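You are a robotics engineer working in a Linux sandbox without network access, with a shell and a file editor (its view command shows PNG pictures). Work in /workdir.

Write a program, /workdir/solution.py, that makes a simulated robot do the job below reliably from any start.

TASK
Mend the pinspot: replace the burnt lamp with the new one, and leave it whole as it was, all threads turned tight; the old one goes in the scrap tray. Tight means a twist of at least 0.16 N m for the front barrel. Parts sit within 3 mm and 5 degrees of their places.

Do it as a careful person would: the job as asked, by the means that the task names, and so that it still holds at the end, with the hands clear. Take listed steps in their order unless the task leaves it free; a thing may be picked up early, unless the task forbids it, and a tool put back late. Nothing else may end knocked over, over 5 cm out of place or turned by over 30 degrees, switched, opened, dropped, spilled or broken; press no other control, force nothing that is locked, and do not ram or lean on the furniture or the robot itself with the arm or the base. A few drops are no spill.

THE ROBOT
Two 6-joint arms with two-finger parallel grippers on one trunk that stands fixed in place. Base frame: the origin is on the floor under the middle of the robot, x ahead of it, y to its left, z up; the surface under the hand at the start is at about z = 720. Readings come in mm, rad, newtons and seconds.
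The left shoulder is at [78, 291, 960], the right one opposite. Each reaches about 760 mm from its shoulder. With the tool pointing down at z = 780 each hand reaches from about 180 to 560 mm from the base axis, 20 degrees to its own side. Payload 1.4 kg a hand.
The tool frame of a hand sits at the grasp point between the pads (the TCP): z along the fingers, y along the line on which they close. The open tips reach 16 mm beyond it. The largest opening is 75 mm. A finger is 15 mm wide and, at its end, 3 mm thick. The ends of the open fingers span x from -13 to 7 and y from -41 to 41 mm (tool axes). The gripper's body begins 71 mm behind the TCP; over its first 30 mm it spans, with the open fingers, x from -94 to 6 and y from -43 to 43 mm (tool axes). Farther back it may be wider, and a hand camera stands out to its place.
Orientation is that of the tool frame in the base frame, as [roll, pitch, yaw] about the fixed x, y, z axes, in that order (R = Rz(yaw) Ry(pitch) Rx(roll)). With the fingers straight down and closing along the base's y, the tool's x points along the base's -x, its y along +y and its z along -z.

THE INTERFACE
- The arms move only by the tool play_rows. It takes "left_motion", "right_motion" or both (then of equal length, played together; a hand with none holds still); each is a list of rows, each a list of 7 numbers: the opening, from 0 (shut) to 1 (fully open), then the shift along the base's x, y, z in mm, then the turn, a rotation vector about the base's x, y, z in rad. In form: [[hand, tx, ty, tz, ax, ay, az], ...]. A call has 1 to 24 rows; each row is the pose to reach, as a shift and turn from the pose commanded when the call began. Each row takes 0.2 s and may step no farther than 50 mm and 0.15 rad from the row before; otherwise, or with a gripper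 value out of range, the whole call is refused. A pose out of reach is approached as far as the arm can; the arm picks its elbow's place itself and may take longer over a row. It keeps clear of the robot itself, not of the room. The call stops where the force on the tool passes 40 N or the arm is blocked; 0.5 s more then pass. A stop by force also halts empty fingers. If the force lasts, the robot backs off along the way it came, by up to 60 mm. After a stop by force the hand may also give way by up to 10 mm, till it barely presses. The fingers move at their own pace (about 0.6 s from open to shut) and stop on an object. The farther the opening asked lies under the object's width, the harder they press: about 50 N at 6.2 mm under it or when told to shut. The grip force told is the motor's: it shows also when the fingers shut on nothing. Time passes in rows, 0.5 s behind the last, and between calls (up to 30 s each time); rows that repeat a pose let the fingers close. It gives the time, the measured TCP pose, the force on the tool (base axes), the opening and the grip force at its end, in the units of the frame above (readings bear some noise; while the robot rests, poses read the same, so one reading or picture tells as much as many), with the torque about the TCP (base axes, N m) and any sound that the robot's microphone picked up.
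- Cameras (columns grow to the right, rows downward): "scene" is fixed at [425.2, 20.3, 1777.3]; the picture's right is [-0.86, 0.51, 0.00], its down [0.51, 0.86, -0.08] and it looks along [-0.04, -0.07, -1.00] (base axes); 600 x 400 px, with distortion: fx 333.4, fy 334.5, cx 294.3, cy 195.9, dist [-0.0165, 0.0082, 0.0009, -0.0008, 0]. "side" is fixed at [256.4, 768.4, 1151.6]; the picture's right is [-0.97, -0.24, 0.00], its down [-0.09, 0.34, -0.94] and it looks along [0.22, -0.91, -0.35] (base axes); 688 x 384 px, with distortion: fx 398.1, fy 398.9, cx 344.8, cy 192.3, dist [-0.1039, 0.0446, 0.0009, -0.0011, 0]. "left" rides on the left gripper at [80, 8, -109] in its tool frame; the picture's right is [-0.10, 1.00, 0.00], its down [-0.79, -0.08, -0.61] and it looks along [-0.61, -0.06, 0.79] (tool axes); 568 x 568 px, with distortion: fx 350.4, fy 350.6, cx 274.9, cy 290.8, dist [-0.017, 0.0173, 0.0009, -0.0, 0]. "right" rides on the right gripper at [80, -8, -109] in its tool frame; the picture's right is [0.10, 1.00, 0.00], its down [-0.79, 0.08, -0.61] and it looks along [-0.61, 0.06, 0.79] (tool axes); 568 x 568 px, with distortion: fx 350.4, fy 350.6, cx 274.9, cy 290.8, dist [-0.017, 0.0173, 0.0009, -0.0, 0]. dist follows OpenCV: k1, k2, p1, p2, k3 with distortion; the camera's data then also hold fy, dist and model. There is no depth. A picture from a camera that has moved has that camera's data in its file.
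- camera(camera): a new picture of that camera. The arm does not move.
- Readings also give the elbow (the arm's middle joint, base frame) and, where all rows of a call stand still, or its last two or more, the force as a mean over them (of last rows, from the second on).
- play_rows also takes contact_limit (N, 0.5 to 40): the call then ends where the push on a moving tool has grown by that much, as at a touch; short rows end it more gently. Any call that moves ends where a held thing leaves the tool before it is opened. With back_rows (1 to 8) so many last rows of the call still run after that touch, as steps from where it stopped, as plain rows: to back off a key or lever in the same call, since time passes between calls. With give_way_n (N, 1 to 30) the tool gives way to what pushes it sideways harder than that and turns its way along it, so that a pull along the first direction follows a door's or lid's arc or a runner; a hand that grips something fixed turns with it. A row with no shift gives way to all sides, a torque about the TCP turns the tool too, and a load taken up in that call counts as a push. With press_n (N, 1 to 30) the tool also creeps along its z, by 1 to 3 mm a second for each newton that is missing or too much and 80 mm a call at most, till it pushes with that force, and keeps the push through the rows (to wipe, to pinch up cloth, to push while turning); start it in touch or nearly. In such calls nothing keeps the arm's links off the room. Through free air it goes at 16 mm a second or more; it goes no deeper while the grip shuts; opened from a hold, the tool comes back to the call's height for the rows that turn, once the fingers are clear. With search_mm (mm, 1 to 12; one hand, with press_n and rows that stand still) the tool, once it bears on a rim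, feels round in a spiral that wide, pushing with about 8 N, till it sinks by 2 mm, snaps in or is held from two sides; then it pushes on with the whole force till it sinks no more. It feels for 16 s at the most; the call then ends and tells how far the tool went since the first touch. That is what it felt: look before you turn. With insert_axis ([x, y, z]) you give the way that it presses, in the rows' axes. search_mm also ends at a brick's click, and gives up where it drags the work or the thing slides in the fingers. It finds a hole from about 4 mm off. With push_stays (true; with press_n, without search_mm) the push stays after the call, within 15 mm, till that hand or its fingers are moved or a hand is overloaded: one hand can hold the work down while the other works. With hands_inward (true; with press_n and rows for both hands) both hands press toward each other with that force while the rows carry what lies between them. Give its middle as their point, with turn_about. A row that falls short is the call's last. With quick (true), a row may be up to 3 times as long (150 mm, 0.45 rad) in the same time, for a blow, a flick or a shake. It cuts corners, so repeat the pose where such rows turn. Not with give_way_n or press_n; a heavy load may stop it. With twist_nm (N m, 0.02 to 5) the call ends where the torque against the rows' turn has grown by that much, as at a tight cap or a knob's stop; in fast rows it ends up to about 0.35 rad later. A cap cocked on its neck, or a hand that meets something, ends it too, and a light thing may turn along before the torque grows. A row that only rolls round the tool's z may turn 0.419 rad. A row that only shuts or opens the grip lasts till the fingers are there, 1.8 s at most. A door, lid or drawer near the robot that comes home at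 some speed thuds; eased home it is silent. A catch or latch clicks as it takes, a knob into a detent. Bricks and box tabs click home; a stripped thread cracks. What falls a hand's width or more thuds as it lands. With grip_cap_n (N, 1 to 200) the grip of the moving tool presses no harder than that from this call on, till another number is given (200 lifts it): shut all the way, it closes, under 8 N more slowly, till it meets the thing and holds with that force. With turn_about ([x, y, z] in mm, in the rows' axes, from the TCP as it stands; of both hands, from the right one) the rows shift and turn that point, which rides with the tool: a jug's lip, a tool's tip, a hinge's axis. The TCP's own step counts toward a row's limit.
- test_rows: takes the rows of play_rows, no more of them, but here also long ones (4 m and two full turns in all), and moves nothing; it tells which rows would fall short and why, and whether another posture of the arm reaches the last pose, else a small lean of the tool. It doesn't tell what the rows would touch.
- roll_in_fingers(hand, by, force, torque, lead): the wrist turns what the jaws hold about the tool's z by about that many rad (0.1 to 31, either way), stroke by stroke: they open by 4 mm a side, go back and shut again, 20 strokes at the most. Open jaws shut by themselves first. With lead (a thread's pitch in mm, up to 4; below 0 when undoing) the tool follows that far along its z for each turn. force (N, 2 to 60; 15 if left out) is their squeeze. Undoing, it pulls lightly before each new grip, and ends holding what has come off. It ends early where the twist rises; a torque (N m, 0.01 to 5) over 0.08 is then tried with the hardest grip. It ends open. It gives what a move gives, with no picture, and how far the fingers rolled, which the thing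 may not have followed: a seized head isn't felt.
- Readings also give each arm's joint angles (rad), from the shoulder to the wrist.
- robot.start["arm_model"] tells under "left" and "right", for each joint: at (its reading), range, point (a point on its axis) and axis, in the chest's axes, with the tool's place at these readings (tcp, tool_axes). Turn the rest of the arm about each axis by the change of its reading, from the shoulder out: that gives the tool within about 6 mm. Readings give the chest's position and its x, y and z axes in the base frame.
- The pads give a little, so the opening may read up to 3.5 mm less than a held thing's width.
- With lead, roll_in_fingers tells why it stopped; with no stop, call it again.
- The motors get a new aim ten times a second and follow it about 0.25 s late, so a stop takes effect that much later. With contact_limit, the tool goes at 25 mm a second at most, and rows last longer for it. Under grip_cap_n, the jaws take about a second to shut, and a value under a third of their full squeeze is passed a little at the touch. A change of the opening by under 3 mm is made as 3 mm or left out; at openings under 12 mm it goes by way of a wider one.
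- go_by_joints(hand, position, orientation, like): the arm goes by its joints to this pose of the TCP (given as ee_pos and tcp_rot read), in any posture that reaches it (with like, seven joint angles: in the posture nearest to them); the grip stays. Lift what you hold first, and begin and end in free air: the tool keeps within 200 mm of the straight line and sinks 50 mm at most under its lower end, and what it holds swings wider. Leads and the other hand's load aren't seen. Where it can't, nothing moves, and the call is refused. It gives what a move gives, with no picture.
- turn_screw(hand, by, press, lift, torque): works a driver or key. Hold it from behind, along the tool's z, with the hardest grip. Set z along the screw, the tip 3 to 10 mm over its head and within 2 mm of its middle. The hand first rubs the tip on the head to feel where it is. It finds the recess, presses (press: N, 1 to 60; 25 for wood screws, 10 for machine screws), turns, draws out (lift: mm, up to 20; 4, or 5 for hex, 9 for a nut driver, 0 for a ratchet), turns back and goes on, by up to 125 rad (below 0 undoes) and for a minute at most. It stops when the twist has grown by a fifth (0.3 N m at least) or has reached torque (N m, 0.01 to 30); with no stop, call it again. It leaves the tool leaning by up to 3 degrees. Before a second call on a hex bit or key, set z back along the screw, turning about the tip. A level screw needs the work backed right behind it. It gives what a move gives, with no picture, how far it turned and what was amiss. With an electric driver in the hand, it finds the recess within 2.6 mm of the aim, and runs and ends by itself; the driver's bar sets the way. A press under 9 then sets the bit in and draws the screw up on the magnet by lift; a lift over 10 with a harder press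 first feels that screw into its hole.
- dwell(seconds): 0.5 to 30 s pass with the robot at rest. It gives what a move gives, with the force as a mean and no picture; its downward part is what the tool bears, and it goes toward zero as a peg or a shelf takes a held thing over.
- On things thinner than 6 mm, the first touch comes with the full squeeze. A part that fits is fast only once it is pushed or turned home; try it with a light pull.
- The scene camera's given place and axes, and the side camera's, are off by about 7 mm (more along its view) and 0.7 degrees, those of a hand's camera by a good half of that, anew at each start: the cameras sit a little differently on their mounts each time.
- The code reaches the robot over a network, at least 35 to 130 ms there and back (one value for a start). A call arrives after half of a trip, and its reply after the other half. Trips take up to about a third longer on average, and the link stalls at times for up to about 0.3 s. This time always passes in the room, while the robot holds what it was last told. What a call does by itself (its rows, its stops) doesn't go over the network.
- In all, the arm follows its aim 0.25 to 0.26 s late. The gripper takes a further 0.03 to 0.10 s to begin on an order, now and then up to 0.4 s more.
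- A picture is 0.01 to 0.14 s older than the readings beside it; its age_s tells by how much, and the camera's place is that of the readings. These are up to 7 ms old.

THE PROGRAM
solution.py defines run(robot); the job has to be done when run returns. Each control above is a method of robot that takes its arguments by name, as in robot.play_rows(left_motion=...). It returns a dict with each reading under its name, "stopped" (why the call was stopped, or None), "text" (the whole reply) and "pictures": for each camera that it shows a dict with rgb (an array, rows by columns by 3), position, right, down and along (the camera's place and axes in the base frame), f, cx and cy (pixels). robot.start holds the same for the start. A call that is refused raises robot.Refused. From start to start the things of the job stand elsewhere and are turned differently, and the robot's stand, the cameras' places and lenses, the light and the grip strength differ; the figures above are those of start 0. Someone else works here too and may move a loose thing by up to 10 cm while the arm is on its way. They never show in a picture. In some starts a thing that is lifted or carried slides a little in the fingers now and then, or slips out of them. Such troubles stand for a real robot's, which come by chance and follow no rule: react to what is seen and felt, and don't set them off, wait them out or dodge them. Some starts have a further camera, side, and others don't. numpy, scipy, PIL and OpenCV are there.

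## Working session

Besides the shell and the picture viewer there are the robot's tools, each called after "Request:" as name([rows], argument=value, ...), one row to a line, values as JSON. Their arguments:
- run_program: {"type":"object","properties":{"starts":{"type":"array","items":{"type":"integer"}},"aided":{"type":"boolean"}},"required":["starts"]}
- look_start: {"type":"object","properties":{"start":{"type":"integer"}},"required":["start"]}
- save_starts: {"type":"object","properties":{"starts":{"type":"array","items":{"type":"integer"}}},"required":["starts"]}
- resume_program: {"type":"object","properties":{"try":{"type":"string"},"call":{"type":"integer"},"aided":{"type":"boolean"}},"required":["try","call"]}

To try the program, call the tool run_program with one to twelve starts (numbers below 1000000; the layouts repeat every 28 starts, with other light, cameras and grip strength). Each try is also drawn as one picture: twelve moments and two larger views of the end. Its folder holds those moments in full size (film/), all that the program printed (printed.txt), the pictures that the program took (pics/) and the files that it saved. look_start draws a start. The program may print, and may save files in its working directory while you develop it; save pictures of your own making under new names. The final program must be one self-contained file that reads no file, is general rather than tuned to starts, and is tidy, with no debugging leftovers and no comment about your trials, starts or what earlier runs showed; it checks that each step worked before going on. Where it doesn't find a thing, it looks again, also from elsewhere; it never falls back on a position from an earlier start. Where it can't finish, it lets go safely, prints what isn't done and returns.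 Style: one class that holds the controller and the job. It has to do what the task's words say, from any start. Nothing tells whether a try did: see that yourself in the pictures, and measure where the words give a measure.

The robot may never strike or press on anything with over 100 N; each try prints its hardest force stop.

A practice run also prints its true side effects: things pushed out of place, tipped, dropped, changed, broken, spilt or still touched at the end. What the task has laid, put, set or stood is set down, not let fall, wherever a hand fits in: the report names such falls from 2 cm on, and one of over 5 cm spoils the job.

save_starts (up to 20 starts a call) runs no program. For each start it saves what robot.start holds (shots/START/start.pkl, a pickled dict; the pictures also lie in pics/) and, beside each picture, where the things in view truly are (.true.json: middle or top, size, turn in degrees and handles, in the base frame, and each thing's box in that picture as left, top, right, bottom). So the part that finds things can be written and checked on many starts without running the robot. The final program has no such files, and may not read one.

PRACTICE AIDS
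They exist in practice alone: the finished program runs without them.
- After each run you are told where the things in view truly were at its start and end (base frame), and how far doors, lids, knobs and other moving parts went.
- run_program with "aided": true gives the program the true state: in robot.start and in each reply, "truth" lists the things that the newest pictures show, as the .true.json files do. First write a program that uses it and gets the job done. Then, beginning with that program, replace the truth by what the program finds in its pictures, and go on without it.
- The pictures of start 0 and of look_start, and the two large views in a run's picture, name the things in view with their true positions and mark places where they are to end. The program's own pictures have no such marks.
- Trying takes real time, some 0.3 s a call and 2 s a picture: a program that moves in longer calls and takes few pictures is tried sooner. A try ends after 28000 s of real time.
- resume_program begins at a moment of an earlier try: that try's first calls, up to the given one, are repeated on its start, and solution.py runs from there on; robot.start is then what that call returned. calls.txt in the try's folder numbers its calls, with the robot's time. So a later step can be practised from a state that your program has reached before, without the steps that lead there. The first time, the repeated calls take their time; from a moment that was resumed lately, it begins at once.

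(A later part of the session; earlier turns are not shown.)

```bash
cd /workdir; cat src/3_models.py
```

```text
# ---------------------------------------------------------------- the shapes of things

# Corners of a finger in tool axes, y counted outward from its pad.
FINGER = np.array([[5.4, 0, 15.9], [-8, 0, 15.1], [-38.6, .5, -28], [8, 1.6, 13.2], [8.2, 6.3, -14.3],
                   [8.5, 18.8, -44.6], [8.5, 22, -64], [-64, 0, -64], [-64, 22, -64]])
PALM = np.array([[9, y, z] for y in (-48, 0, 48) for z in (-58, -110)], float)

# Profiles of the round parts, and the heights at which they sit on the pinspot.
LAMP = np.array([[0, 0, 0], [8, 0, 1], [8, 20, 1], [13.4, 26.8, 1], [17.05, 35.8, 1], [17.05, 46.7, 1], [0, 46.7, 0]])
STACK = np.array([[0, 0, 0], [22.7, 0, 1], [22.7, 55.3, 2], [22.7, 67.4, 1], [21.5, 68.6, 1], [0, 68.6, 0]])
TUBE = np.array([[0, 0, 0], [17.6, 0, 2], [22.7, 0, 1], [22.7, 55.3, 1], [17.6, 55.3, 2], [0, 55.3, 0]])
LENS = np.array([[0, 0, 0], [17.2, 0, 2], [17.2, 6.7, 0], [22.5, 6.7, 1], [22.5, 19.2, 1], [21.7, 20, 1], [18, 20, 2], [0, 20, 0]])
BARREL = np.array([[0, 0, 0], [27.4, 0, 1], [28.05, .7, 1], [28.05, 91.3, 1], [27.4, 92, 1], [0, 92, 0]])
SOCKET = np.array([[0, 59, 0], [28, 59, 0], [28, 60, 0], [23, 60, 2], [23, 69.3, 1], [17.4, 69.3, 0], [17.4, 75.6, 1],
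                   [9, 75.6, 2], [0, 75.6, 0]])
HOUSING = np.array([[0, 12, 0], [31, 12, 0], [31, 59, 0], [0, 59, 0]])
KNOBS = np.array([[x, y, z] for x in (-16, 16) for y in (-47, 47) for z in (12, 52)], float)
SOCKET_TOP = 75.6
LAMP_LIES = 75.5 * DEG  # the tilt of a lamp on its side
RING = np.array([level(angle) for angle in np.arange(24) * np.pi / 12])


def fingers(opening):
    return [FINGER * [1, side, 1] + Y * side * opening / 2 for side in (-1, 1)]


def finger_edges(opening, origin):
    rows = []
    for side, (tip, heel, root, nail, joint, knuckle, *_) in zip((-1, 1), fingers(opening)):
        rows += [line(nail, joint, Y * side, BRIGHTER, 12), line(joint, knuckle, Y * side, BRIGHTER, 12),
                 line(.7 * tip + .3 * nail, .3 * tip + .7 * nail, UP, BRIGHTER, 3)]
        if opening > 50:
            rows += [line(tip, heel, -Y * side, BRIGHTER, 6), line(heel, root, -Y * side, BRIGHTER, 16)]
    rows = np.vstack(rows)
    rows[:, :3] -= origin + .05 * rows[:, 6:9]
    return lambda eye: rows


def plate_edges(eye):
    """The pinspot's foot plate, with its rounded edges, and the label on it."""
    rows = []
    for out, half, length in ((X, 60, 71), (-X, 60, 71), (Y, 75, 56), (-Y, 75, 56)):
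        along = cross(UP, out)
        core = out * (half - 3) + UP * (5 if eye @ out > half else 9.3)
        normal = unit(cross(along, eye - core))
        normal *= np.sign(normal @ out)
        rows.append(line(core + 3 * normal - along * length, core + 3 * normal + along * length, normal, BRIGHTER, 30))
    for x, out in ((-54, -X), (-38, X)):
        rows.append(line([x, -33, 12.5], [x, 33, 12.5], out, DARKER, 16))
    for out in (Y, -Y):
        rows.append(line(out * 35 + [-52, 0, 12.5], out * 35 + [-40, 0, 12.5], out, DARKER, 6))
    return np.vstack(rows)


def block_edges(eye):
    """The top of the lamp's block, and the hole in it."""
    rows = [line(30 * (out - cross(UP, out)), 30 * (out + cross(UP, out)), out, DARKER, 14) for out in (X, Y, -X, -Y)]
    rows += [line(9 * out - cross(UP, out), 9 * out + cross(UP, out), out, BRIGHTER, 1) for out in RING]
    return np.vstack(rows) + np.r_[0, 0, 18, np.zeros(7)]


def round_edges(profile, sunk=0):
    """The edge model of a round part, less a length at its foot that is out of sight."""
    def model(eye):
        rows = outline(profile, eye, profile[:, 0].max() / 10)
        return rows[rows[:, 2] >= sunk]
    return model


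def girth(profile, height):
    return 2 * np.interp(height, profile[1:-1, 1], profile[1:-1, 0])


def round_hull(profile, p, R):
    """Points on the rings of a round part."""
    return p + np.vstack([RING * r + UP * z for r, z, _ in profile[1:-1]]) @ R.T


def round_pieces(profile, p, R):
    """A round part as convex pieces."""
    points = round_hull(profile, p, R)
    return [points[i:i + 2 * len(RING)] for i in range(0, len(points) - len(RING), len(RING))]


def pinspot_edges(parts):
    """The edge model of the pinspot with these parts on it."""
    def model(eye):
        rows = plate_edges(eye)
        way = rows[:, None, :3] + unit(eye - rows[:, :3])[:, None] * np.arange(0, 120, 4.)[:, None]
        rows = rows[~((way > KNOBS.min(0)) & (way < KNOBS.max(0))).all(2).any(1) & ~hidden(HOUSING, rows[:, :3], eye)]
        rows = np.vstack([rows[~hidden(SOCKET, rows[:, :3], eye)], outline(SOCKET, eye)])
        for part in parts:
            rows = rows[~hidden(part.profile + [.6, part.seat, 0], rows[:, :3], eye)]
            if part.profile is BARREL:
                barrel = outline(BARREL + [0, part.seat, 0], eye, 4)
                barrel[:, 9] = BRIGHTER
                rows = np.vstack([rows[(rows[:, 2] < 20)], barrel[barrel[:, 2] > part.seat + 25]])
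        return rows
    return model


def hand_points(opening):
    """Points all over the hand, its camera and its wrist, in tool axes."""
    share = np.linspace(0, 1, 7)[:, None]
    points = [f[a] + share * (f[b] - f[a]) for f in fingers(opening)
              for a, b in ((0, 1), (1, 2), (3, 4), (4, 5), (2, 7), (5, 6), (7, 8))]
    points.append(lattice(np.eye(3), (52, 48, 20), (13, 12, 20)) + [-44, 0, -86])
    points.append(lattice(np.eye(3), (20, 30, 20), (20, 15, 20)) + [84, 0, -116])
    points.append(lattice(np.eye(3), (45, 45, 50), (22.5, 22.5, 50)) + [0, 0, -170])
    return np.vstack(points)


# ---------------------------------------------------------------- maps of the table

CELL = 3.0
CELLS = np.stack(np.meshgrid(np.arange(90, 900, CELL), np.arange(-690, 690, CELL), indexing="ij"), -1)


def cell_of(points):
    """Column and row of the map's cell under each point."""
    return ((points[..., :2] - CELLS[0, 0]) / CELL)[..., ::-1]


def disc(radius):
    return cv2.getStructuringElement(cv2.MORPH_ELLIPSE, (2 * int(radius / CELL) + 1,) * 2)


def from_above(view, height=TABLE, image=None):
    """The view's colours, or another image of it, laid out on a level plane."""
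    points = np.dstack([CELLS, np.full(CELLS.shape[:2], height)])
    laid = pick(np.where(view.blind, UNSEEN, view.colours if image is None else image), project(view, points), UNSEEN)
    steep = norm(CELLS - view.place[:2]) < 3 * (view.place[2] - height)
    return np.where(steep & ((points - view.place) @ view.axes[:, 2] > 30), laid, UNSEEN)


def ring_mean(values, inner, outer):
    """For each cell, the mean of the values between two distances from it."""
    reach = int(outer / CELL)
    distance = np.hypot(*np.mgrid[-reach:reach + 1, -reach:reach + 1]) * CELL
    ring = (distance >= inner) & (distance <= outer)
    return cv2.filter2D(values.astype(np.float32), -1, ring / ring.sum())


def peaks(merit, least, count, apart):
    """The best cells of a map that lie this far apart."""
    merit = merit.copy()
    for _ in range(count):
        i = np.unravel_index(merit.argmax(), merit.shape)
        if merit[i] > least:
            yield i
        merit[norm(CELLS - CELLS[i]) < apart] = least


def find_rectangles(colours, colour, halves, count):
    """The likeliest places and turns for a rectangle of this colour with wood all round it."""
    evidence = (colours == colour).astype(np.float32) - (colours == WOOD)
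    reach = int((norm(np.array(halves)) + 18) / CELL)
    offsets = np.stack(np.mgrid[-reach:reach + 1, -reach:reach + 1], -1) * CELL
    yaws, merits = np.arange(-90, 90, 5) * DEG, []
    for yaw in yaws:
        outside = (abs(offsets @ rotation(UP * yaw)[:2, :2]) - halves).max(-1)
        inner, border = outside < 0, (outside >= 0) & (outside < 15)
        merits.append(cv2.filter2D(evidence, -1, inner / inner.sum() - border / border.sum()) / 2)
    best, turns = np.max(merits, 0), yaws[np.argmax(merits, 0)]
    return [Record(p=np.r_[CELLS[i], TABLE], R=rotation(UP * turns[i]), score=best[i]) for i in peaks(best, .3, count, min(halves))]


def find_block(view):
    """The lamp's block is as brown as the table: it is told by its dark hole and its edges."""
    grey = from_above(view, TABLE + 18, view.grey)
    seen, light = ring_mean(grey > 0, 0, 26) > .9, np.log(grey + 10)
    fits = [fit_pose([(view, block_edges)], np.r_[CELLS[i], TABLE], rotation(UP * yaw * DEG), trust([4, 4, 1.5], [.5, .5, 10]), (5, 3, 2))
            for i in peaks(seen * (ring_mean(light, 12, 26) - ring_mean(light, 0, 7)) * (ring_mean(from_above(view, TABLE + 18) == WOOD, 0, 26) > .8), .25, 2, 30)
            for yaw in range(0, 90, 15)]
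    return max((fit for fit in fits if fit.score > .6 and fit.count > 40), key=lambda fit: fit.score, default=None)


def match_shadow(view, evidence, hulls, reach):
    """How well the bodies' shadow covers a patch of evidence, and at which shift of up to so many pixels."""
    inner = shadow(view, hulls)
    if inner.sum() < 50:
        return -1.0, np.zeros(2)
    grow = int(2 + np.sqrt(inner.sum()) / 10)
    outer = cv2.dilate(inner.astype(np.uint8), np.ones((2 * grow + 1,) * 2, np.uint8))
    x, y, w, h = cv2.boundingRect(outer)
    inner, border = inner[y:y + h, x:x + w], ((outer > 0) & ~inner)[y:y + h, x:x + w]
    patch = np.pad(evidence, reach)[y:y + h + 2 * reach, x:x + w + 2 * reach]
    merits = cv2.matchTemplate(patch, np.float32(inner / inner.sum() - border / max(border.sum(), 1)), cv2.TM_CCORR) / 2
    _, merit, _, at = cv2.minMaxLoc(merits)
    return merit, np.array(at) - reach


def resting_pose(part, place, azimuth, tilt):
    """The pose of a round part that rests with its middle over this place, its top tilted toward the azimuth."""
    R = rotation(UP * azimuth) @ rotation(Y * tilt)
    return place - np.r_[R[:2, 2] * part.profile[-1, 1] / 2, round_hull(part.profile, 0, R)[:, 2].min()], R


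def resting_poses(part):
    """The ways in which a round part rests on the table, its middle over the origin."""
    return [resting_pose(part, UP * TABLE, yaw * DEG, tilt) for tilt in part.tilts for yaw in range(0, 360, 20 if 0 < tilt < np.pi else 360)]


def own_colours(view, part):
    """The pixels that have the part's colours. What a bright rim encloses goes with it."""
    own = np.isin(view.colours, part.colours)
    return own if DARK in part.colours else binary_fill_holes(own)


def evidence_of(view, part):
    """For each pixel: 1 if it has the part's colours, -1 if it shows the table or the tray."""
    own = own_colours(view, part)
    return ~view.blind * (np.float32(own) - ((view.colours == WOOD) & ~own) - (view.colours == RED))


def coloured_pieces(part, p, R):
    """What shows the colours of a part at this pose. Bare metal that faces sideways mirrors the table instead."""
    if part.profile is STACK or part.profile is TUBE and R[2, 2] > .7:
        return round_pieces(np.maximum(part.profile, [0, 55, 0]), p, R)
    if part.name == "new lamp" and R[2, 2] < -.7:
        return round_pieces(np.minimum(LAMP, [8, 1, 0]), p, R)
    return round_pieces(part.profile, p, R)


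def colour_share(view, part, p, R):
    """How much of what is in sight of a part at this pose has its colours."""
    seen = own_colours(view, part)[shadow(view, coloured_pieces(part, p, R)) & ~view.blind]
    return seen.sum() / max(len(seen), 100)


def middle_of(part, pose):
    return pose.p + pose.R[:, 2] * part.profile[-1, 1] / 2


def shows_ledge(view, middle):
    """Is a standing barrel the right way up? Only its top has a ledge inside, which is lighter than the wall."""
    far = middle + 20.8 * RING[RING @ level(heading(middle - view.place)) > .4]
    ledge, wall = (np.median(pick(view.grey, project(view, far + UP * height))) for height in (36, 42))
    return ledge > 1.5 * wall + 2


def fit_resting(view, part, p, R, pinspot):
    """Fit a part that stands or lies on the table, perhaps propped up by the pinspot's plate. Its merit is
    how well edges and colours bear it out."""
    spine = p + np.linspace(.1, .9, 5)[:, None] * part.profile[-1, 1] * R[:, 2]
    prop = 12 * int((abs((spine - pinspot.p) @ pinspot.R[:, :2]) < [60, 75]).all(1).any())
    prior = trust([6, 6, 2.5 + prop / 2], [.3, .3 + prop * (abs(R[2, 2]) < .9), 12], rotation(UP * heading(R[:, 2])))
    fit = fit_pose([(view, round_edges(part.profile))], p, R, prior, (9, 6) * bool(prop) + (6, 4, 3, 2, 2))
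    colour = match_shadow(view, evidence_of(view, part), coloured_pieces(part, fit.p, fit.R), 0)[0]
    fit.merit = (fit.score + colour) * (fit.score > .3 and colour > .3 and -10 < fit.p[2] - p[2] < 10 + prop)
    return fit


def find_round(view, part, where, pinspot):
    """Search these cells of the table for a round part, standing or lying: first by colour, then by its edges."""
    radius, low, top = part.profile[:, 0].max(), 55 * (part.profile is STACK), part.profile[-1, 1]
    size, height, evidence = max(top - low, 2 * radius), (low + top) / 2, evidence_of(view, part)
    laid = from_above(view, TABLE + height, evidence)
    found = []
    for i in peaks(where * (ring_mean(laid, 0, radius) - ring_mean(laid, .7 * size, .7 * size + 12)), .35, 6, .7 * size):
        guesses = []
        for p, R in resting_poses(part):
            middle = p + R[:, 2] * height
            pixel = project(view, np.r_[CELLS[i], TABLE + height])
            p = p + sight(view, pixel, middle[2]) - middle
            merit, shift = match_shadow(view, evidence, coloured_pieces(part, p, R), int(size / 2 * view.focal[0] / norm(p - view.place)))
            guesses.append((merit, p + sight(view, pixel + shift, middle[2]) - sight(view, pixel, middle[2]), R))
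        found += [fit_resting(view, part, p, R, pinspot) for merit, p, R in sorted(guesses, key=lambda guess: -guess[0])[:4] if merit > .35]
    return [fit for fit in found if fit.merit > .95]
```

```bash
cd /workdir; cat src/5_robot.py
```

```text
class PinspotRepair:
    """The controller for both arms, and the job."""

    def __init__(self, robot):
        self.robot = robot
        self.left, self.right = (self.make_arm(name, side) for name, side in (("left", 1), ("right", -1)))
        # tilts: the ways it may rest on the table; seat: the height of its foot on the pinspot
        # proud: how far above that it may stop when lowered; lift: how high its foot has to be held
        # waist: where it is gripped; bite: how far toward the fingertips; squeeze: with how many newtons
        # cant, short, dip: its tilt in degrees, its offset toward the arm and its depth as it enters
        self.barrel = Record(name="front barrel", profile=BARREL, colours=(DARK,), tilts=(0, np.pi / 2), seat=60.0, proud=13,
                             lift=170, leans=(25, 32, 39, 46), waist=60, bite=0, squeeze=28, cant=-8, short=3, dip=13)
        self.lens = Record(name="filter lens", profile=LENS, colours=(AMBER, RED), tilts=(0, np.pi / 2, np.pi), seat=118.0, proud=3.5,
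                           lift=160, leans=(25, 32, 39, 46), waist=16, bite=10, squeeze=26, cant=6, short=1.5, dip=2)
        self.stack, self.tube = (Record(name=name, profile=profile, colours=colours, tilts=(0, np.pi / 2), seat=69.4, proud=3.5,
                                        lift=140, leans=(25, 32, 39, 46), waist=29, bite=0, squeeze=26, cant=-6, short=2, dip=6)
                                 for name, profile, colours in (("tube with the lens", STACK, (AMBER, RED)), ("lens tube", TUBE, (PALE,))))
        self.burnt, self.lamp = (Record(name=name, profile=LAMP, colours=(PALE, DARK), tilts=(0, LAMP_LIES, np.pi), seat=60.4, proud=7,
                                        lift=105, leans=(33, 40, 48), waist=41, bite=5, squeeze=35, cant=14, short=1.8, dip=3)
                                 for name in ("burnt lamp", "new lamp"))
        for part in (self.burnt, self.lamp, self.stack, self.tube, self.lens, self.barrel):
            part.arm = self.left if part is self.lamp else self.right
            part.pose = None  # where it was last seen on the table
            part.strays = 0  # how often it has been searched for
        self.parts = [self.burnt, self.lamp, self.stack, self.barrel]  # the lens rides on its tube as long as it will
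        self.fitted = [self.burnt, self.stack, self.barrel]
        self.pinspot = self.tray = self.block = None
        self.working = self.left
        self.bare = np.zeros(CELLS.shape[:2], bool)  # where the table's top has been seen
        self.laid = self.plugged = self.tight = self.snapped = False
        self.read(robot.start)
        for arm in (self.left, self.right):
            arm.goal = arm.q

    def make_arm(self, name, side):
        start = self.robot.start
        model, chest = start["arm_model"][name], np.array(start["chest position"])
        points = np.array(model["point"])[JOINTS] + chest
        camera, p = make_view(start["pictures"][name]), np.array(start[name + "_ee_pos"])
        R = Rotation.from_euler("xyz", start[name + "_tcp_rot"]).as_matrix()
        mount = (camera.place - p) @ R, R.T @ camera.axes
        return Record(name=name, side=side, base=points[0], points=points, axes=unit(np.array(model["axis"])[JOINTS]),
                      rest=np.array(model["at"])[JOINTS], limits=np.array(model["range"])[JOINTS],
                      tcp=np.array(model["tcp"]) + chest, frame=Rotation.from_matrix(np.array(model["tool_axes"]).T).as_matrix(),
                      offsets=np.zeros(6), shift=np.zeros(3), drawn=mount, mount=mount, wood=camera.wood,
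                      jaws=1.0, held=None, grasp=None, lead=np.zeros(3), shunned=[], calibrated=False, retired=False, regrip=False)

    # ------------------------------------------------------------ moving
    # arm.goal is the posture in which the arm would rest, in free air, under its present command.

    def read(self, reply):
        self.reply = reply
        self.snapped |= "snap" in reply["text"].partition("heard:")[2]
        for arm in (self.left, self.right):
            R = Rotation.from_euler("xyz", reply[arm.name + "_tcp_rot"]).as_matrix()
            rough = np.array(reply[arm.name + "_joint angles"])[JOINTS]
            fine = inverse(arm, np.array(reply[arm.name + "_ee_pos"]), R, rough)
            arm.q = rough if fine is None else fine
            arm.p, arm.R = true_pose(arm, arm.q)
            arm.opening, arm.force, arm.torque = (np.array(reply[f"{arm.name}_{key}"]) for key in ("opening", "force", "ft_torque"))

    def play(self, arm, postures, hold=2, **options):
        p0, R0, _ = forward(arm, arm.goal)
        poses = [forward(arm, q) for q in postures]
        rows = [[arm.jaws, *(p - p0), *turn_of(R @ R0.T)] for p, R, _ in poses + poses[-1:] * hold]
        self.read(self.robot.play_rows(**{arm.name + "_motion": np.array(rows).tolist()}, **options))
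        arm.goal, arm.retired = postures[-1], False
        if self.reply["stopped"]:
            arm.goal = arm.q
            if "twist_nm" not in options:
                raise RuntimeError(f"the {arm.name} arm was {self.reply['stopped']}")

    def line(self, arm, p, R, q):
        """Postures along the straight way from posture q to this pose, or None."""
        p0, R0 = true_pose(arm, q)
        turn, way = turn_of(R @ R0.T), [q]
        for share in np.linspace(0, 1, 2 + int(max(norm(p - p0) / 15, norm(turn) / .08)))[1:]:
            way.append(nearest(arm, p0 + share * (p - p0), rotation(share * turn) @ R0, way[-1]))
            if abs(way[-1] - way[-2]).max() > .5 or norm(turn_of(true_pose(arm, way[-1])[1] @ R0.T @ rotation(-share * turn))) > .45:
                return None
        return way

    def follow(self, arm, way, pace=30, hold=2, **options):
        """Go along these postures at up to so many mm a row, gently at both ends of each call."""
        way, poses = np.array(way), [forward(arm, q) for q in way]
        rows = [max(norm(b[0] - a[0]) / pace, norm(turn_of(b[1] @ a[1].T)) / min(.13, pace / 100), abs(dq).max() / .14)
                for a, b, dq in zip(poses, poses[1:], np.diff(way, axis=0))]
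        marks = np.r_[0, np.cumsum(rows)] + 1e-9 * np.arange(len(way))
        calls = int(marks[-1] / 17) + 1
        share = marks[-1] / calls
        for call in range(calls):
            at = (call + eased(int(np.ceil(share + min(4, 1.5 * share))))) * share
            self.play(arm, list(np.array([np.interp(at, marks, angles) for angles in way.T]).T), hold * (call == calls - 1), **options)
            if self.reply["stopped"]:
                return

    def move(self, arm, p, R=None, pace=30, hold=2):
        way = self.line(arm, p, true_pose(arm, arm.goal)[1] if R is None else R, arm.goal)
        if way is None:
            raise RuntimeError(f"the {arm.name} arm does not reach {np.round(p)}")
        self.follow(arm, way, pace, hold)

    def settle(self, arm, p, R, within=.7, tries=5):
        """In free air, take out what friction and sag leave of a move."""
        for _ in range(tries):
            miss, tilt = p - arm.p, norm(turn_of(R @ arm.R.T))
            if norm(miss[:2]) < within and abs(miss[2]) < 1 + 1.5 * within and tilt < (.4 + within) * DEG:
                break
            arm.goal = arm.q
            self.move(arm, p, R, 8)

    def push(self, arm, force):
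        """Lead the command so that the soft joints push upward with this force. A push partly to the side
        needs a shorter lead. Returns False if the lead would still be too long."""
        J = forward(arm, arm.q)[2][:3]
        give = J.T / STIFFNESS[:, None]
        straight = np.linalg.solve(J @ give, UP)
        for share in np.linspace(0, 1, 21):
            wanted = force * (UP + share * (straight / straight[2] - UP))
            if norm(true_pose(arm, arm.q + give @ wanted)[0] - arm.p) < 90 and norm(wanted) < 33:
                self.follow(arm, [arm.goal, arm.q + give @ wanted], 8, 3)
                return True
        return False

    def rock(self, arm):
        """Rock the hand round by a few degrees about its grasp point, so that a part that has caught on an edge comes free."""
        p, R = true_pose(arm, arm.goal)
        cone = [nearest(arm, p, rotation(level(angle) * (2 + angle / 6) * DEG) @ R, arm.goal) for angle in np.arange(17) * np.pi / 4]
        self.follow(arm, [arm.goal, *cone, arm.goal], 5)

    def relax(self, arm):
        """In touch with something, take the command back to where the hand is."""
        self.follow(arm, [arm.goal, arm.q], 10, 1)

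    def set_jaws(self, arm, opening, squeeze=200):
        arm.jaws = opening / 75
        self.play(arm, [arm.goal], 0, grip_cap_n=squeeze)

    def things(self, but=None):
        """Convex hulls of the things whose places are known, lowest first. A lost part may be back on its seat."""
        hulls = [round_hull(part.profile, part.pose.p, part.pose.R) for part in self.parts if part.pose and part is not but]
        for thing, size in ((self.pinspot, (60, 75, 13)), (self.block, (30, 30, 18))):
            if thing:
                hulls.append(thing.p + lattice(thing.R, size, size))
        if self.pinspot:
            hulls.append(self.pinspot.p + KNOBS @ self.pinspot.R.T)
            hulls += [round_hull(profile, self.pinspot.p, self.pinspot.R) for profile in (HOUSING, SOCKET)]
            hulls += [round_hull(part.profile, *self.seat_of(part)) for part in self.fitted + self.lost() if part is not but]
        return sorted(hulls, key=lambda hull: hull[:, 2].max())

    def heights(self, but=None):
        """How high the things on each cell of the table reach."""
        unknown = ~self.bare & (CELLS[..., 0] > (self.pinspot.p[0] + 90 if self.pinspot else 700))
        unknown = cv2.dilate(cv2.erode(np.uint8(unknown), disc(33)), disc(45))
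        # What hides the far side of the table is taken to rise like a board that leans back.
        high = np.float32(np.minimum(np.cumsum(np.maximum.accumulate(unknown), 0) * 2 * CELL, 275))
        high[CELLS[..., 0] < 152] = 115  # the robot's own stand
        tray = [self.tray.p + lattice(self.tray.R, size, size) for size in ((78, 58, 32), (68, 48, 4))] if self.tray else []
        for hull in tray + self.things(but):  # the tray's walls, then the floor between them
            corners = cv2.convexHull(np.round(cell_of(hull)).astype(np.int32))
            cv2.fillConvexPoly(high, corners, hull[:, 2].max() - TABLE)
        return high

    def room(self, arm, poses, high, opening=None, margin=15, loaded=True):
        """The least height of the hand, and of what it holds, over whatever lies within the margin."""
        points = hand_points(arm.opening if opening is None else opening)
        if arm.held and loaded:
            points = np.vstack([points, round_hull(arm.held.profile, arm.grasp.p, arm.grasp.R)])
        points = np.vstack([p + points @ R.T for p, R in poses])
        below = 0 if high is None else pick(cv2.dilate(high, disc(margin)), cell_of(points))
        return (points[:, 2] - TABLE - below).min()

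    def route(self, arm, p, R, high):
        """A clear way to the pose: straight, or else up, across and down. Where it can, it keeps so high that it
        clears a part that has been moved, even if the load slides down in the fingers."""
        here, turned = true_pose(arm, arm.goal)
        end, lower = posture(arm, p, R), None
        if end is None:
            return None
        for height in (0, 830, 880, 920, 950, 975, 1000):
            if 0 < height < min(here[2], p[2]):
                continue
            over = [np.r_[place[:2], max(place[2], height)] for place in (here, p)]
            up, down = self.line(arm, over[0], turned, arm.goal), self.line(arm, over[1], R, end)
            if up is None or down is None:
                continue
            for across in (self.line(arm, over[1], R, up[-1]), list(np.linspace(up[-1], down[-1], 30))):
                if across and abs(across[-1] - down[-1]).max() < .05:
                    poses = [true_pose(arm, q) for q in across]
                    ends = [true_pose(arm, q) for q in down]
                    if self.room(arm, poses, high) > 15 and self.room(arm, ends, high, margin=3) > 0:
                        if norm(p - here) < 60 or self.room(arm, poses, np.maximum(high, 85)) > (35 if arm.held else 15):
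                            return up + across + down[::-1]
                        lower = lower or up + across + down[::-1]
        return lower

    def check_arrival(self, arm, p, R, within):
        """A pose that the hand does not get to is not tried again."""
        if norm(arm.p - p) > within:
            arm.shunned.append((p, R))
            raise RuntimeError(f"the {arm.name} hand does not get to {np.round(p)}")

    def travel(self, arm, p, R, hold=3):
        arm.goal = arm.q
        way = self.route(arm, p, R, self.heights())
        if way is None:
            raise RuntimeError(f"the {arm.name} arm has no clear way to {np.round(p)}")
        self.follow(arm, way, 24 if arm.held else 34, hold)
        if hold:
            self.say('  missed by', round(norm(arm.p - p))) if norm(arm.p - p) > 15 else 0
            self.check_arrival(arm, p, R, 35)

    def retire(self, arm):
        if not arm.retired:
            self.travel(arm, np.array([235, 400 * arm.side, 950]), leaning(.4 * arm.side, 10 * DEG), 0)
            arm.retired = True

    def other(self, arm):
        return self.left if arm is self.right else self.right

    def use(self, arm):
        self.retire(self.other(arm))
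        self.working = arm
        return arm

    def radial(self, arm, place):
        return heading(place - arm.base)

    def seat_of(self, part):
        return self.pinspot.p + self.pinspot.R[:, 2] * part.seat, self.pinspot.R

    # ------------------------------------------------------------ looking

    def aim_view(self, arm, view):
        """Give the view the camera's true place, as far as it is known, and mask the hand in it."""
        view.tool = p, R = true_pose(arm, view.q)
        view.place, view.axes = p + R @ arm.mount[0], R @ arm.mount[1]
        view.blind = shadow(view, [p + hull @ R.T for hull in fingers(view.opening) + [PALM]], 4)
        return view

    def look(self, arm):
        view = make_view(self.robot.camera(camera=arm.name)["pictures"][arm.name], arm.wood)
        arm.wood += (view.wood - arm.wood) / 4
        R = view.axes @ arm.drawn[1].T
        q = inverse(arm, view.place - R @ arm.drawn[0], R, arm.q)
        view.q, view.opening = arm.q if q is None else q, arm.opening
        return self.aim_view(arm, view)

    def look_at(self, arm, place, distance, azimuth, slopes=(20, 35, 5, 50)):
        """Look at a place from about this far, with the first lean of the tool that can get there."""
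        high = self.heights()
        arm.goal, arm.jaws = arm.q, arm.jaws if arm.held else 1.0
        for slope in slopes:
            for turn in (0, .4, -.4):
                R = leaning(azimuth + turn, slope * DEG)
                p = place - R @ (arm.mount[0] + unit(np.array([-.2 if arm.held else -.42, 0, .91])) * distance)
                if self.route(arm, p, R, high):
                    self.travel(arm, p, R)
                    return self.past_load(arm, self.look(arm))
        return None

    def survey(self, arm):
        """Views of the arm's half of the table, one after the other."""
        for x, y in ((430, 130), (380, 330), (560, 300), (580, 80), (420, -60), (400, 500), (260, 200)):
            place = np.array([x, y * arm.side, TABLE])
            view = self.look_at(arm, place, 390, self.radial(arm, place) / 2, (10, 25, 40))
            if view:
                yield view

    def chart(self, view):
        self.bare |= cv2.morphologyEx(np.uint8(from_above(view) == WOOD), cv2.MORPH_OPEN, np.ones((6, 6))) > 0

    # ------------------------------------------------------------ calibrating

    def calibrate_camera(self, arm):
        """Find where the camera truly sits, from the fingers' edges at three openings."""
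        place, axes = arm.drawn
        sightings = []
        for opening, turn in ((75, 0), (0, .2), (38, -.2), (75, .4)):
            arm.jaws = opening / 75
            self.travel(arm, np.array([300, 300 * arm.side, 930]), leaning(turn, 5 * DEG))
            view = self.look(arm)
            view.place, view.axes, view.blind = place, axes, np.zeros_like(view.blind)
            sightings.append((view, finger_edges(arm.opening, place)))
        starts = [best_shift(view, model, place, np.eye(3), lattice(axes, (9, 9, 9), (1.5, 1.5, 3)))[0] for view, model in sightings]
        fit = max((fit_pose(sightings, place + shift, np.eye(3), trust(3, .25), (6, 4, 3, 2, 2), (place, np.eye(3)))
                   for shift in starts), key=lambda fit: fit.score)
        if fit.score < .5:
            raise RuntimeError(f"the {arm.name} camera does not show its fingers")
        arm.mount = (place + (place - fit.p) @ fit.R, fit.R.T @ axes)

    def fit_pinspot(self, view, guess, doubt, calibrated=True):
        """The pinspot's pose in this view, within some mm of the guess, or None."""
        model = pinspot_edges(self.fitted)
        p, R = np.r_[guess.p[:2], TABLE], rotation(UP * heading(guess.R[:, 0]))
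        frame = np.eye(3) if calibrated else view.axes
        p = p + best_shift(view, model, p, R, lattice(frame, (doubt, doubt, 0), (1.5, 1.5, 1)))[0]
        if calibrated:
            fit = fit_pose([(view, model)], p, R, trust([doubt, doubt, 1.5], [.5, .5, 4]), (8, 5, 3, 2, 2))
        else:
            fit = fit_pose([(view, model)], p, R, trust(doubt, 4), (10, 10, 7, 7, 5, 3, 2, 2))
        return fit if fit.score > .55 and fit.count > 45 else None

    def search_pinspot(self, view):
        fits = [self.fit_pinspot(view, Record(p=guess.p, R=guess.R @ rotation(UP * turn)), 15, False)
                for guess in find_rectangles(from_above(view, TABLE + 12), DARK, (60, 75), 2) for turn in (0, np.pi)]
        return max((fit for fit in fits if fit and fit.count > 80), key=lambda fit: fit.count, default=None)

    def solve_joints(self, arm, sightings, anchor=None):
        """The joints' offsets and the base's shift that make all the sightings of the pinspot agree."""
        spread = np.r_[np.array([2, .5, .5, 2.5, 2.5, 3]) * DEG, 40, 40, 15]
        start = anchor or sightings[-1][1]

        def misfit(x):
            arm.offsets, arm.shift = np.split(x[:9] * spread, [6])
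            self.pinspot = Record(p=np.r_[start.p[:2] + x[9:11], TABLE], R=rotation(UP * (heading(start.R[:, 0]) + x[11] * DEG)))
            gaps = [x[:9], x[9:] * (10 if anchor else 0.003)]
            for view, fit in sightings:
                p, R = true_pose(arm, view.q)
                turn = R @ arm.mount[1] @ view.axes.T
                seen = p + R @ arm.mount[0] + turn @ (fit.p - view.place)
                gaps.append(fit.weights @ np.r_[seen - self.pinspot.p, turn_of(turn @ fit.R @ self.pinspot.R.T)])
            return np.concatenate(gaps)

        for view, fit in sightings:
            lever = np.block([[np.eye(3), cross(np.eye(3), fit.p - view.place).T], [np.zeros((3, 3)), np.eye(3)]])
            noise = np.linalg.inv(fit.information + trust(50, 20)) + lever @ np.linalg.inv(trust(.5, .12)) @ lever.T
            fit.weights = np.linalg.cholesky(np.linalg.inv(noise)).T
        best = least_squares(misfit, np.r_[np.r_[arm.offsets, arm.shift] / spread, 0, 0, 0], loss="soft_l1", max_nfev=15)
        gaps = misfit(best.x)[12:].reshape(-1, 6)
        self.read(self.reply)
        return np.sqrt(np.mean(gaps ** 2, 1))

    def find_pinspot(self, arm):
        for view in self.survey(arm):
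            fit = self.search_pinspot(view)
            if fit:
                return Record(p=sight(view, project(view, fit.p), TABLE), R=rotation(UP * heading(fit.R[:, 0])))
        raise RuntimeError("the pinspot is nowhere in sight")

    def calibrate_joints(self, arm):
        """Look at the pinspot from all round, and fit the arm's errors to what is seen."""
        anchor, sightings = self.pinspot, []
        self.pinspot = anchor or self.find_pinspot(arm)
        stations = ((0, 20, 110, 190), (45, 12, 100, 180), (50, 32, 85, 135), (0, 48, 90, 125), (-50, 32, 85, 135),
                    (-45, 12, 100, 180), (0, 28, 15, 200), (25, 35, 110, 160), (-25, 35, 110, 160))
        for turn, lean, back, height in stations * 2:
            azimuth = self.radial(arm, self.pinspot.p) + turn * DEG
            p, R = self.pinspot.p - level(azimuth) * back + UP * height, leaning(azimuth, lean * DEG)
            if not self.route(arm, p, R, self.heights()):
                continue
            self.travel(arm, p, R)
            view = self.look(arm)
            fit = self.fit_pinspot(view, self.pinspot, 24, False) or self.search_pinspot(view)
            if fit:
                sightings.append((view, fit))
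                while self.solve_joints(arm, sightings).max() > 5 and len(sightings) > 1:
                    sightings.pop(0)  # the pinspot was moved, or mistaken
            if len(sightings) == 7:
                break
        if len(sightings) < 5:
            self.pinspot = None
            raise RuntimeError(f"the {arm.name} arm's sightings of the pinspot do not agree")
        if anchor and norm(anchor.p - self.pinspot.p) < 40:
            self.solve_joints(arm, sightings, anchor)
        for view, _ in sightings:
            self.chart(self.aim_view(arm, view))
```

```bash
cd /workdir; sed -n 1,370p src/6_job.py
```

```text
    # ------------------------------------------------------------ keeping track of things

    def lost(self):
        return [part for part in self.parts if not (part.pose or part in self.fitted + [self.left.held, self.right.held])]

    def part_lens_from_tube(self):
        self.parts[2:3] = self.tube, self.lens

    def held_pose(self, arm, tool=None):
        p, R = tool or (arm.p, arm.R)
        return p + R @ arm.grasp.p, R @ arm.grasp.R

    def past_load(self, arm, view):
        """The view, less what the held part hides."""
        return masked(view, round_pieces(arm.held.profile, *self.held_pose(arm))) if arm.held else view

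    def sight_pinspot(self, arm, view):
        view = self.past_load(arm, view)
        fit = self.fit_pinspot(view, self.pinspot, 6) or self.search_pinspot(view)
        if not fit:
            raise RuntimeError("the pinspot is not where it was")
        self.pinspot = fit

    def sight_seated(self, view, part, doubt=1, height=3):
        """Fit a part that sits on the pinspot; its rise is how far it stands proud of its seat."""
        p, R = self.seat_of(part)
        model = round_edges(part.profile, 17 if part.profile is LAMP else 0)
        shift = best_shift(view, model, p, R, lattice(R, (2 * doubt, 2 * doubt, 2 * height), (1, 1, 1)))[0]
        fit = fit_pose([(view, model)], p + shift, R, trust([doubt, doubt, height], .5, R), (5, 3, 2, 2), (p, R))
        fit.rise = (fit.p - p) @ R[:, 2]
        return fit

    def side_view(self, arm):
        """The other camera's view past this hand, shifted so that both cameras agree on where the socket is."""
        view = masked(self.look(self.other(arm)), [arm.p + hull @ arm.R.T for hull in fingers(arm.opening) + [PALM]])
        fit = self.fit_pinspot(self.past_load(arm, view), self.pinspot, 6)
        if not fit:
            return None
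        self.say('  side', round(fit.score, 2), fit.count, fit.p - self.pinspot.p)
        view.place = view.place + self.pinspot.p - fit.p + (self.pinspot.R - fit.R)[:, 2] * SOCKET_TOP
        return view

    def fit_held(self, part, foot, axes, views, sunk=0):
        """Fit a part in the fingers: it may have slid between the pads and swung about them."""
        (p, R), model, fits = views[0].tool, round_edges(part.profile, sunk), []
        for swung in (None, 0, 8, -8, 16, -16, 26, -26):
            turn = rotation(R[:, 1] * (swung or 0) * DEG)
            start, along = p + turn @ (foot - p), turn @ axes[:, 2]
            if swung is not None:
                slides = lattice(np.c_[along, R[:, 1], cross(along, R[:, 1])], (32, 0, 12), (1, 1, 1))
                start = start + best_shift(views[0], model, start, turn @ axes, slides)[0]
            fits.append(fit_pose([(view, model) for view in views if view], start, turn @ axes, trust([8, .7, 8], [.8, 8, .8], R)))
        return max(fits, key=lambda fit: fit.score + .05 * (fit is fits[0]))

    def sight_grasp(self, arm, view, side=None, sunk=0):
        """See how the part truly sits in the fingers. Returns whether it is seen."""
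        self.check_hold(arm)
        (p, R), (foot, axes) = view.tool, self.held_pose(arm, view.tool)
        fit, tips = self.fit_held(arm.held, foot, axes, (view, side), sunk), p + R[:, 2] * 3 - axes[:, 2] * 12
        if arm.held is self.stack and colour_share(view, self.lens, tips, axes) > .3:  # the lens has come down to the fingertips
            fit = self.fit_held(self.stack, tips - axes[:, 2] * 48.6, axes, [view])
            below = masked(view, coloured_pieces(self.stack, fit.p, fit.R))
            tube = fit_pose([(below, round_edges(STACK))], fit.p, fit.R, trust(.5, .5), [2])
            self.say('  lens', round(colour_share(view, self.stack, fit.p, fit.R), 2), 'tube', round(tube.score, 2), tube.count)
            if tube.score < .3 or colour_share(view, self.stack, fit.p, fit.R) < .3:
                lens = self.fit_held(self.lens, tips, axes, [view])
                self.part_lens_from_tube()
                arm.held, arm.grasp = self.lens, Record(p=(lens.p - p) @ R, R=R.T @ lens.R)
                raise RuntimeError("the lens tube slipped out from under the lens")
        if fit.score > .35:
            arm.regrip |= abs((fit.p - foot) @ axes[:, 2]) > 16
            arm.grasp = Record(p=(fit.p - p) @ R, R=R.T @ fit.R)
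        self.say('  grasp', round(fit.score, 2), arm.grasp.p, arm.grasp.R[:, 2] / DEG, 'SLID' * bool(norm(fit.p - foot) > 9))
        return fit.score > .35

    def sight_loose(self, view, part, guess=None, afresh=False):
        """Find a part on the table: where it is guessed to be, or near there, or anywhere in the view."""
        high, fits = self.heights(part), []
        known = shadow(view, self.things(part), 4) & (view.colours == DARK)
        view = Record(**{**vars(view), "colours": np.where(known, UNSEEN, view.colours)})
        where = cv2.dilate(np.uint8(self.bare), disc(21)) * (high < (15 if part.strays > 1 else 10))
        if self.tray and part is not self.lamp:
            where |= self.in_tray(CELLS) & (high < 10)
        if guess:
            shift = best_shift(view, round_edges(part.profile), guess.p, guess.R, lattice(np.eye(3), (6, 6, 0), (1, 1, 1)))[0]
            fits = [fit_resting(view, part, p, guess.R, self.pinspot) for p in (guess.p + shift, guess.p)]
            fits = [fit for fit in fits if fit.merit > 1.05 and fit.count > 40]
            where = where * (norm(CELLS - guess.p[:2]) < (40 if fits else 140))
        if afresh or not fits:
            fits += find_round(view, part, where, self.pinspot)
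        fit = max(fits, key=lambda fit: fit.merit, default=None)
        if fit and part is self.barrel and part.strays and abs(fit.R[2, 2]) > .9:
            middle = middle_of(part, fit)
            fit.p, fit.R = resting_pose(part, middle - UP * 46, 0, 0 if shows_ledge(view, middle) else np.pi)
        self.say('  loose', part.name, fit and (middle_of(part, fit), fit.R[:, 2], round(fit.score, 2), round(fit.merit, 2)))
        return fit

    def in_tray(self, places):
        return (abs((places[..., :2] - self.tray.p[:2]) @ self.tray.R[:2, :2]) < [68, 48]).all(-1)

    def scrapped(self):
        return bool(self.laid and self.burnt.pose and self.tray and self.in_tray(middle_of(self.burnt, self.burnt.pose)))

    def sight_tray(self, view):
        for guess in find_rectangles(from_above(view, TABLE + 28), RED, (75, 55), 1):
            corners = guess.p + lattice(guess.R, (70, 50, 0), (70, 50, 1)) + UP * 18
            if guess.score > .6 and pick(~view.blind, project(view, corners), False).sum() > 6:
                self.tray = guess
                return True
        return False

    def is_seated(self, arm, part):
        """Has the part fallen back into its place on the pinspot?"""
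        view = self.review_pinspot(arm)
        fit = self.sight_seated(view, part)
        self.say('  fell back?', round(fit.score, 2), fit.count, round(fit.rise, 1), round(colour_share(view, part, fit.p, fit.R), 2))
        return fit.score > .45 and colour_share(view, part, fit.p, fit.R) > .5

    def search(self, arm, part):
        """Look for a part on the pinspot and all over the table, until two views from different sides agree."""
        part.strays += 1
        if self.entry() < part.seat + part.profile[-1, 1] and self.is_seated(arm, part):
            self.fitted.append(part)
            return
        for view in self.survey(arm):
            self.chart(view)
            guess = self.sight_loose(view, part)
            for turn in (0, .7, -.7) if guess else ():
                place = middle_of(part, guess)
                view = self.look_at(arm, place, 240, self.radial(arm, place) + turn * arm.side, (5, 20, 35))
                fit = view and self.sight_loose(view, part, guess, True)
                if fit and fit.merit > 1.25 - .1 * part.strays and norm(middle_of(part, fit) - place) < 14:
                    self.chart(view)
                    self.block = find_block(view) or self.block
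                    part.pose = fit
                    return
                guess = fit or guess
        if part is self.stack:
            self.part_lens_from_tube()
        else:
            part.arm = self.other(arm)
            raise RuntimeError(f"the {part.name} is nowhere in sight")

    # ------------------------------------------------------------ taking and laying

    def grips(self, arm, part, p, R):
        """Ways to take a part so that it can be held upright, best first: tool axes, height on the part and opening."""
        width, top = 2 * part.profile[:, 0].max(), R[:, 2]
        if top[2] < -.9:
            return []
        if top[2] < .9:
            return [(leaning(heading(top), lean * DEG - part.tilts[1]), part.waist, min(width + room, 75))
                    for room in (18, 11) for lean in (48, 54, 60)]
        pressing = part is self.lamp and part in self.fitted  # a steep hand is the stiffest
        over = self.pinspot.p + UP * (part.waist + (part.seat if pressing else part.lift))
        leans = [lean * DEG for lean in ((10, 16, 22, 28, 34) if pressing else part.leans)
                 if posture(arm, over, leaning(self.radial(arm, over), lean * DEG), margin=.2) is not None]
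        turns = (20, 35, 0, 50, -20) if part is self.burnt else (0, 20, -20, 40, -40, 60, -60)
        return [(leaning(self.radial(arm, p) + turn * DEG, lean), part.waist, min(width + 24, 75)) for lean in leans for turn in turns]

    def rough_grips(self, arm, part, p, R):
        """Ways to take a part only to lay it down better."""
        top = R[:, 2]
        if abs(top[2]) > .9:
            ways = [(turn, lean) for lean in (-42, 48) for turn in SIDEWAYS if top[2] < 0] + list(product(FORWARD + SIDEWAYS, (25, 10, 40)))
            axes = [leaning(self.radial(arm, p) + turn * DEG, lean * DEG) for turn, lean in ways]
        else:
            axes = [rotation(top * bank * DEG) @ leaning(heading(top) + turn, lean * DEG)
                    for bank in (0, 14, -14, 26, -26, 38, -38) for lean in (0, 15, -15, 30, 42) for turn in (0, np.pi)]
        heights = (part.waist, 10, 4) if part.profile is LAMP else (part.waist, 10)
        return [(tool, height, min(girth(part.profile, height) + room, 75)) for room in (18, 11) for height in heights for tool in axes]

    def plan_grip(self, arm, part, p, R, grips, margin=3):
        """The first of the grips that is within reach and leaves the hand room."""
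        high, floor = self.heights(part), np.clip(round_hull(part.profile, p, R)[:, 2].min() - TABLE, -3, 0)
        for axes, height, opening in grips:
            place = p + R[:, 2] * height - axes @ [-2, 0, part.bite]
            shallow = max(0, floor + 3 - self.room(arm, [(place, axes)], None, opening, loaded=False)) / -axes[2, 2]
            place = place - axes[:, 2] * shallow
            poses = [(place - axes[:, 2] * back, axes) for back in (0, 15, 30, 60)]
            if shallow < max(12 - part.bite, 4) and self.room(arm, poses, high, opening, margin, False) > floor + 1 \
                    and all(posture(arm, *pose, margin=.06) is not None for pose in (poses[0], poses[-1], (place + UP * 30, axes))):
                return Record(p=place, R=axes, before=poses[-1][0], opening=opening, width=girth(part.profile, height))
        return None

    def close_on(self, arm, part, width):
        self.set_jaws(arm, 0, part.squeeze)
        if not -4.5 < arm.opening - width < 2.5:
            if part in self.fitted:
                self.fitted.remove(part)
            raise RuntimeError(f"the fingers did not close on the {part.name}")

    def take(self, arm, part):
        """Go to a part on the pinspot or on the table, look at it once more, and grip it."""
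        seen = False
        for _ in range(6):
            p, R = self.seat_of(part) if part in self.fitted else (part.pose.p, part.pose.R)
            grip = self.plan_grip(arm, part, p, R, self.grips(arm, part, p, R))
            arm.regrip = not grip or R[2, 2] < .9 and part is not self.lamp
            if not grip and part not in self.fitted:
                rough = self.rough_grips(arm, part, p, R)
                grip = self.plan_grip(arm, part, p, R, rough) or self.plan_grip(arm, part, p, R, rough, 0)
            if not grip:
                part.arm = self.other(arm)
                raise RuntimeError(f"the {arm.name} hand finds no way to grip the {part.name}")
            if seen and norm(grip.before - arm.p) < 25 and norm(turn_of(grip.R @ arm.R.T)) < .25:
                break
            arm.jaws = 1.0
            self.travel(arm, grip.before, grip.R)
            view, seen = self.look(arm), True
            if part in self.fitted:
                self.sight_pinspot(arm, view)
            else:
                self.block = find_block(view) or self.block
                part.pose = self.sight_loose(view, part, part.pose)
                if not part.pose:
                    raise RuntimeError(f"the {part.name} is not where it was")
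        else:
            raise RuntimeError(f"the {part.name} does not keep its place")
        arm.goal, arm.jaws = arm.q, grip.opening / 75
        self.move(arm, grip.p - grip.R[:, 2] * 35, grip.R, 12)
        self.settle(arm, grip.p - grip.R[:, 2] * 35, grip.R, 1.5)
        self.move(arm, grip.p, grip.R, 8)
        self.settle(arm, grip.p, grip.R, 1, 2)
        self.say('  at grip', arm.p - grip.p)
        if part not in self.fitted:
            self.check_arrival(arm, grip.p, grip.R, 10)
        self.close_on(arm, part, grip.width)
        axes = arm.R.T @ R
        axes = swing(axes[:, 2], unit(axes[:, 2] * [1, 0, 1])) @ axes
        arm.held, arm.grasp = part, Record(p=(p - arm.p) @ arm.R * [1, 0, 1], R=axes)

    def upright_lean(self, arm):
        """The lean of the tool at which the held part stands upright."""
        return np.arctan2(-arm.grasp.R[0, 2], -arm.grasp.R[2, 2])

    def holding(self, arm, p, azimuth, tilt=0, up=UP):
        """The tool's pose that has the held part's foot at p and its top tilted toward the azimuth."""
        R = leaning(azimuth, self.upright_lean(arm) - tilt)
        R = swing(R @ arm.grasp.R[:, 2], up * np.cos(tilt) + level(azimuth) * np.sin(tilt)) @ R
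        return p - R @ arm.grasp.p, R

    def let_go(self, arm):
        """Open the fingers and draw them back."""
        self.relax(arm)
        self.set_jaws(arm, min(arm.opening + 18, 75))
        arm.held, arm.goal, arm.regrip = None, arm.q, False
        self.move(arm, arm.p - arm.R[:, 2] * 35 + UP * 25, pace=12)

    def free_spots(self, arm):
        """Places on the arm's side of the pinspot with bare table round them, best first."""
        free = self.bare & (self.heights() == 0) & (CELLS[..., 0] > 235)
        room = cv2.distanceTransform(free.astype(np.uint8), cv2.DIST_L2, 5) * CELL
        aside, ahead = (CELLS[..., 1] - self.pinspot.p[1]) * arm.side, norm(CELLS - arm.base[:2])
        merit = np.minimum(room, 85) - .1 * norm(CELLS - self.pinspot.p[:2]) - .15 * abs(ahead - 400) + .3 * np.minimum(aside - 60, 0)
        return [np.r_[CELLS[i], TABLE] for i in peaks(np.where(room > 42, merit, -999), -999, 12, 40)]

    def set_down(self, arm, places):
        """Set the held part down at the first of these places, azimuths and tilts that the hand can get to."""
        part, high = arm.held, self.heights(arm.held)

        def pose(place, azimuth, tilt, height):
            p, R = self.holding(arm, resting_pose(part, place, azimuth, tilt)[0], azimuth, tilt)
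            if part is self.lens:  # the fingertips may reach past it
                height += np.clip(4 - self.room(arm, [(p, R)], None, loaded=False), 0, 17)
            return p + UP * height, R

        arm.goal = arm.q
        for target in places:
            p, R = pose(*target, 0)
            if posture(arm, p, R, margin=.08) is not None and self.room(arm, [(p, R)], high, arm.opening + 18, 9, False) > 2 \
                    and posture(arm, p - R[:, 2] * 35 + UP * 25, R, margin=0) is not None and self.route(arm, *pose(*target, 40), high):
                break
        else:
            raise RuntimeError(f"there is no place to set the {part.name} down")
        self.travel(arm, *pose(*target, 40))
        self.sight_grasp(arm, self.look(arm))
        self.move(arm, *pose(*target, 8), 10)
        arm.goal = arm.q
        self.move(arm, *pose(*target, -6), 4)
        self.check_hold(arm)
        self.say('  at spot', arm.p - pose(*target, 0)[0])
        self.check_arrival(arm, *pose(*target, 0), 16)
        p, R = resting_pose(part, *target)
        part.pose = Record(p=np.r_[self.held_pose(arm)[0][:2], p[2]], R=R)
        self.let_go(arm)
        part.pose = self.sight_loose(self.look(arm), part, part.pose)

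    def check_hold(self, arm):
        if arm.opening < 10:
            raise RuntimeError(f"the {arm.held.name} slipped out of the fingers")

    def park(self, arm):
        """Set the held part down in the open, as near to upright as the grip allows and turned so that it is good to take."""
        part, spots, lying = arm.held, self.free_spots(arm), arm.held.tilts[1]

        def places():
            for tilt in (0, lying, -lying, np.pi)[part.profile is LAMP:]:
                if abs(wrap(self.upright_lean(arm) - tilt - 5 * DEG)) < 58 * DEG:
                    for spot, turn in product(spots, SIDEWAYS if abs(tilt) == lying else FORWARD):
                        place = spot, self.radial(arm, spot) + turn * DEG, tilt
                        pose = resting_pose(part, *place)
                        grips = self.grips(arm, part, *pose)[:1 if tilt else None] or self.rough_grips(arm, part, *pose)[:len(SIDEWAYS)]
                        if self.plan_grip(arm, part, *pose, grips):
                            yield place

        self.set_down(arm, places())

    # ------------------------------------------------------------ work on the pinspot

    def foot_height(self, arm):
        return (self.held_pose(arm)[0] - self.pinspot.p) @ self.pinspot.R[:, 2]

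    def on_axis(self, arm, height, azimuth, aside=0, tilt=0):
        up = self.pinspot.R[:, 2]
        return self.holding(arm, self.pinspot.p + aside + up * height, azimuth, tilt, up)

    def azimuths(self, arm, stations):
        """The run of azimuths, about the arm's own, over which it can hold the part on the pinspot's
        axis at all of these heights and cants."""
        radial, run = self.radial(arm, self.pinspot.p), []
        for azimuth in radial + np.arange(-65, 66, 5) * DEG:
            poses = [self.on_axis(arm, height, azimuth, 0, cant) for height, cant in stations]
            if all(posture(arm, *pose, margin=.1) is not None for pose in poses):
                run.append(azimuth)
            elif run and azimuth > radial:
                break
            else:
                run = []
        return run

    def azimuth(self, arm):
        radial = self.radial(arm, arm.p)
        return radial + wrap(heading(cross(arm.R[:, 1], UP)) - radial)

    def sweep(self, arm, start, end, height, rise=0, **options):
        """Swing the hand round the pinspot's axis."""
        way = [arm.goal]
        for share in np.linspace(0, 1, 2 + int(abs(end - start) / .1)):
            way.append(nearest(arm, *self.on_axis(arm, height + share * rise, start + share * (end - start)), way[-1]))
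        self.follow(arm, way, **options)

    def stroke(self, arm, start, end, lead, **options):
        """Open the fingers, swing to the start, grip the barrel again and turn it to the end."""
        self.relax(arm)
        self.set_jaws(arm, 75)
        arm.held, arm.goal = None, arm.q
        self.sweep(arm, self.azimuth(arm), start, self.barrel.seat + 2)
        fit = self.fit_pinspot(self.look(arm), self.pinspot, 4)
        self.say('  restroke', fit and (fit.p - self.pinspot.p, round(fit.score, 2), fit.count))
        self.pinspot = fit or self.pinspot
        self.settle(arm, *self.on_axis(arm, self.barrel.seat + 2, start), 1.2, 1)
        self.close_on(arm, self.barrel, 2 * BARREL[2, 0])
        arm.held = self.barrel
        self.sweep(arm, start, end, self.foot_height(arm) + lead / 2, lead / 2, **options)

    def comes_up(self, arm):
        """Pull lightly. Does the held part follow?"""
        before = self.foot_height(arm)
        self.relax(arm)
        self.push(arm, 6.5)
        self.say('  pull', round(self.foot_height(arm) - before, 1), arm.force, arm.opening)
        return self.foot_height(arm) > before + 6

    def strokes(self, arm):
        """The azimuths between which the hand can turn the barrel."""
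        run = self.azimuths(arm, ((self.barrel.seat - 4, 0), (self.barrel.seat + 20, 0)))
        if len(run) < 9:
            raise RuntimeError(f"the {arm.name} arm does not reach round the pinspot")
```

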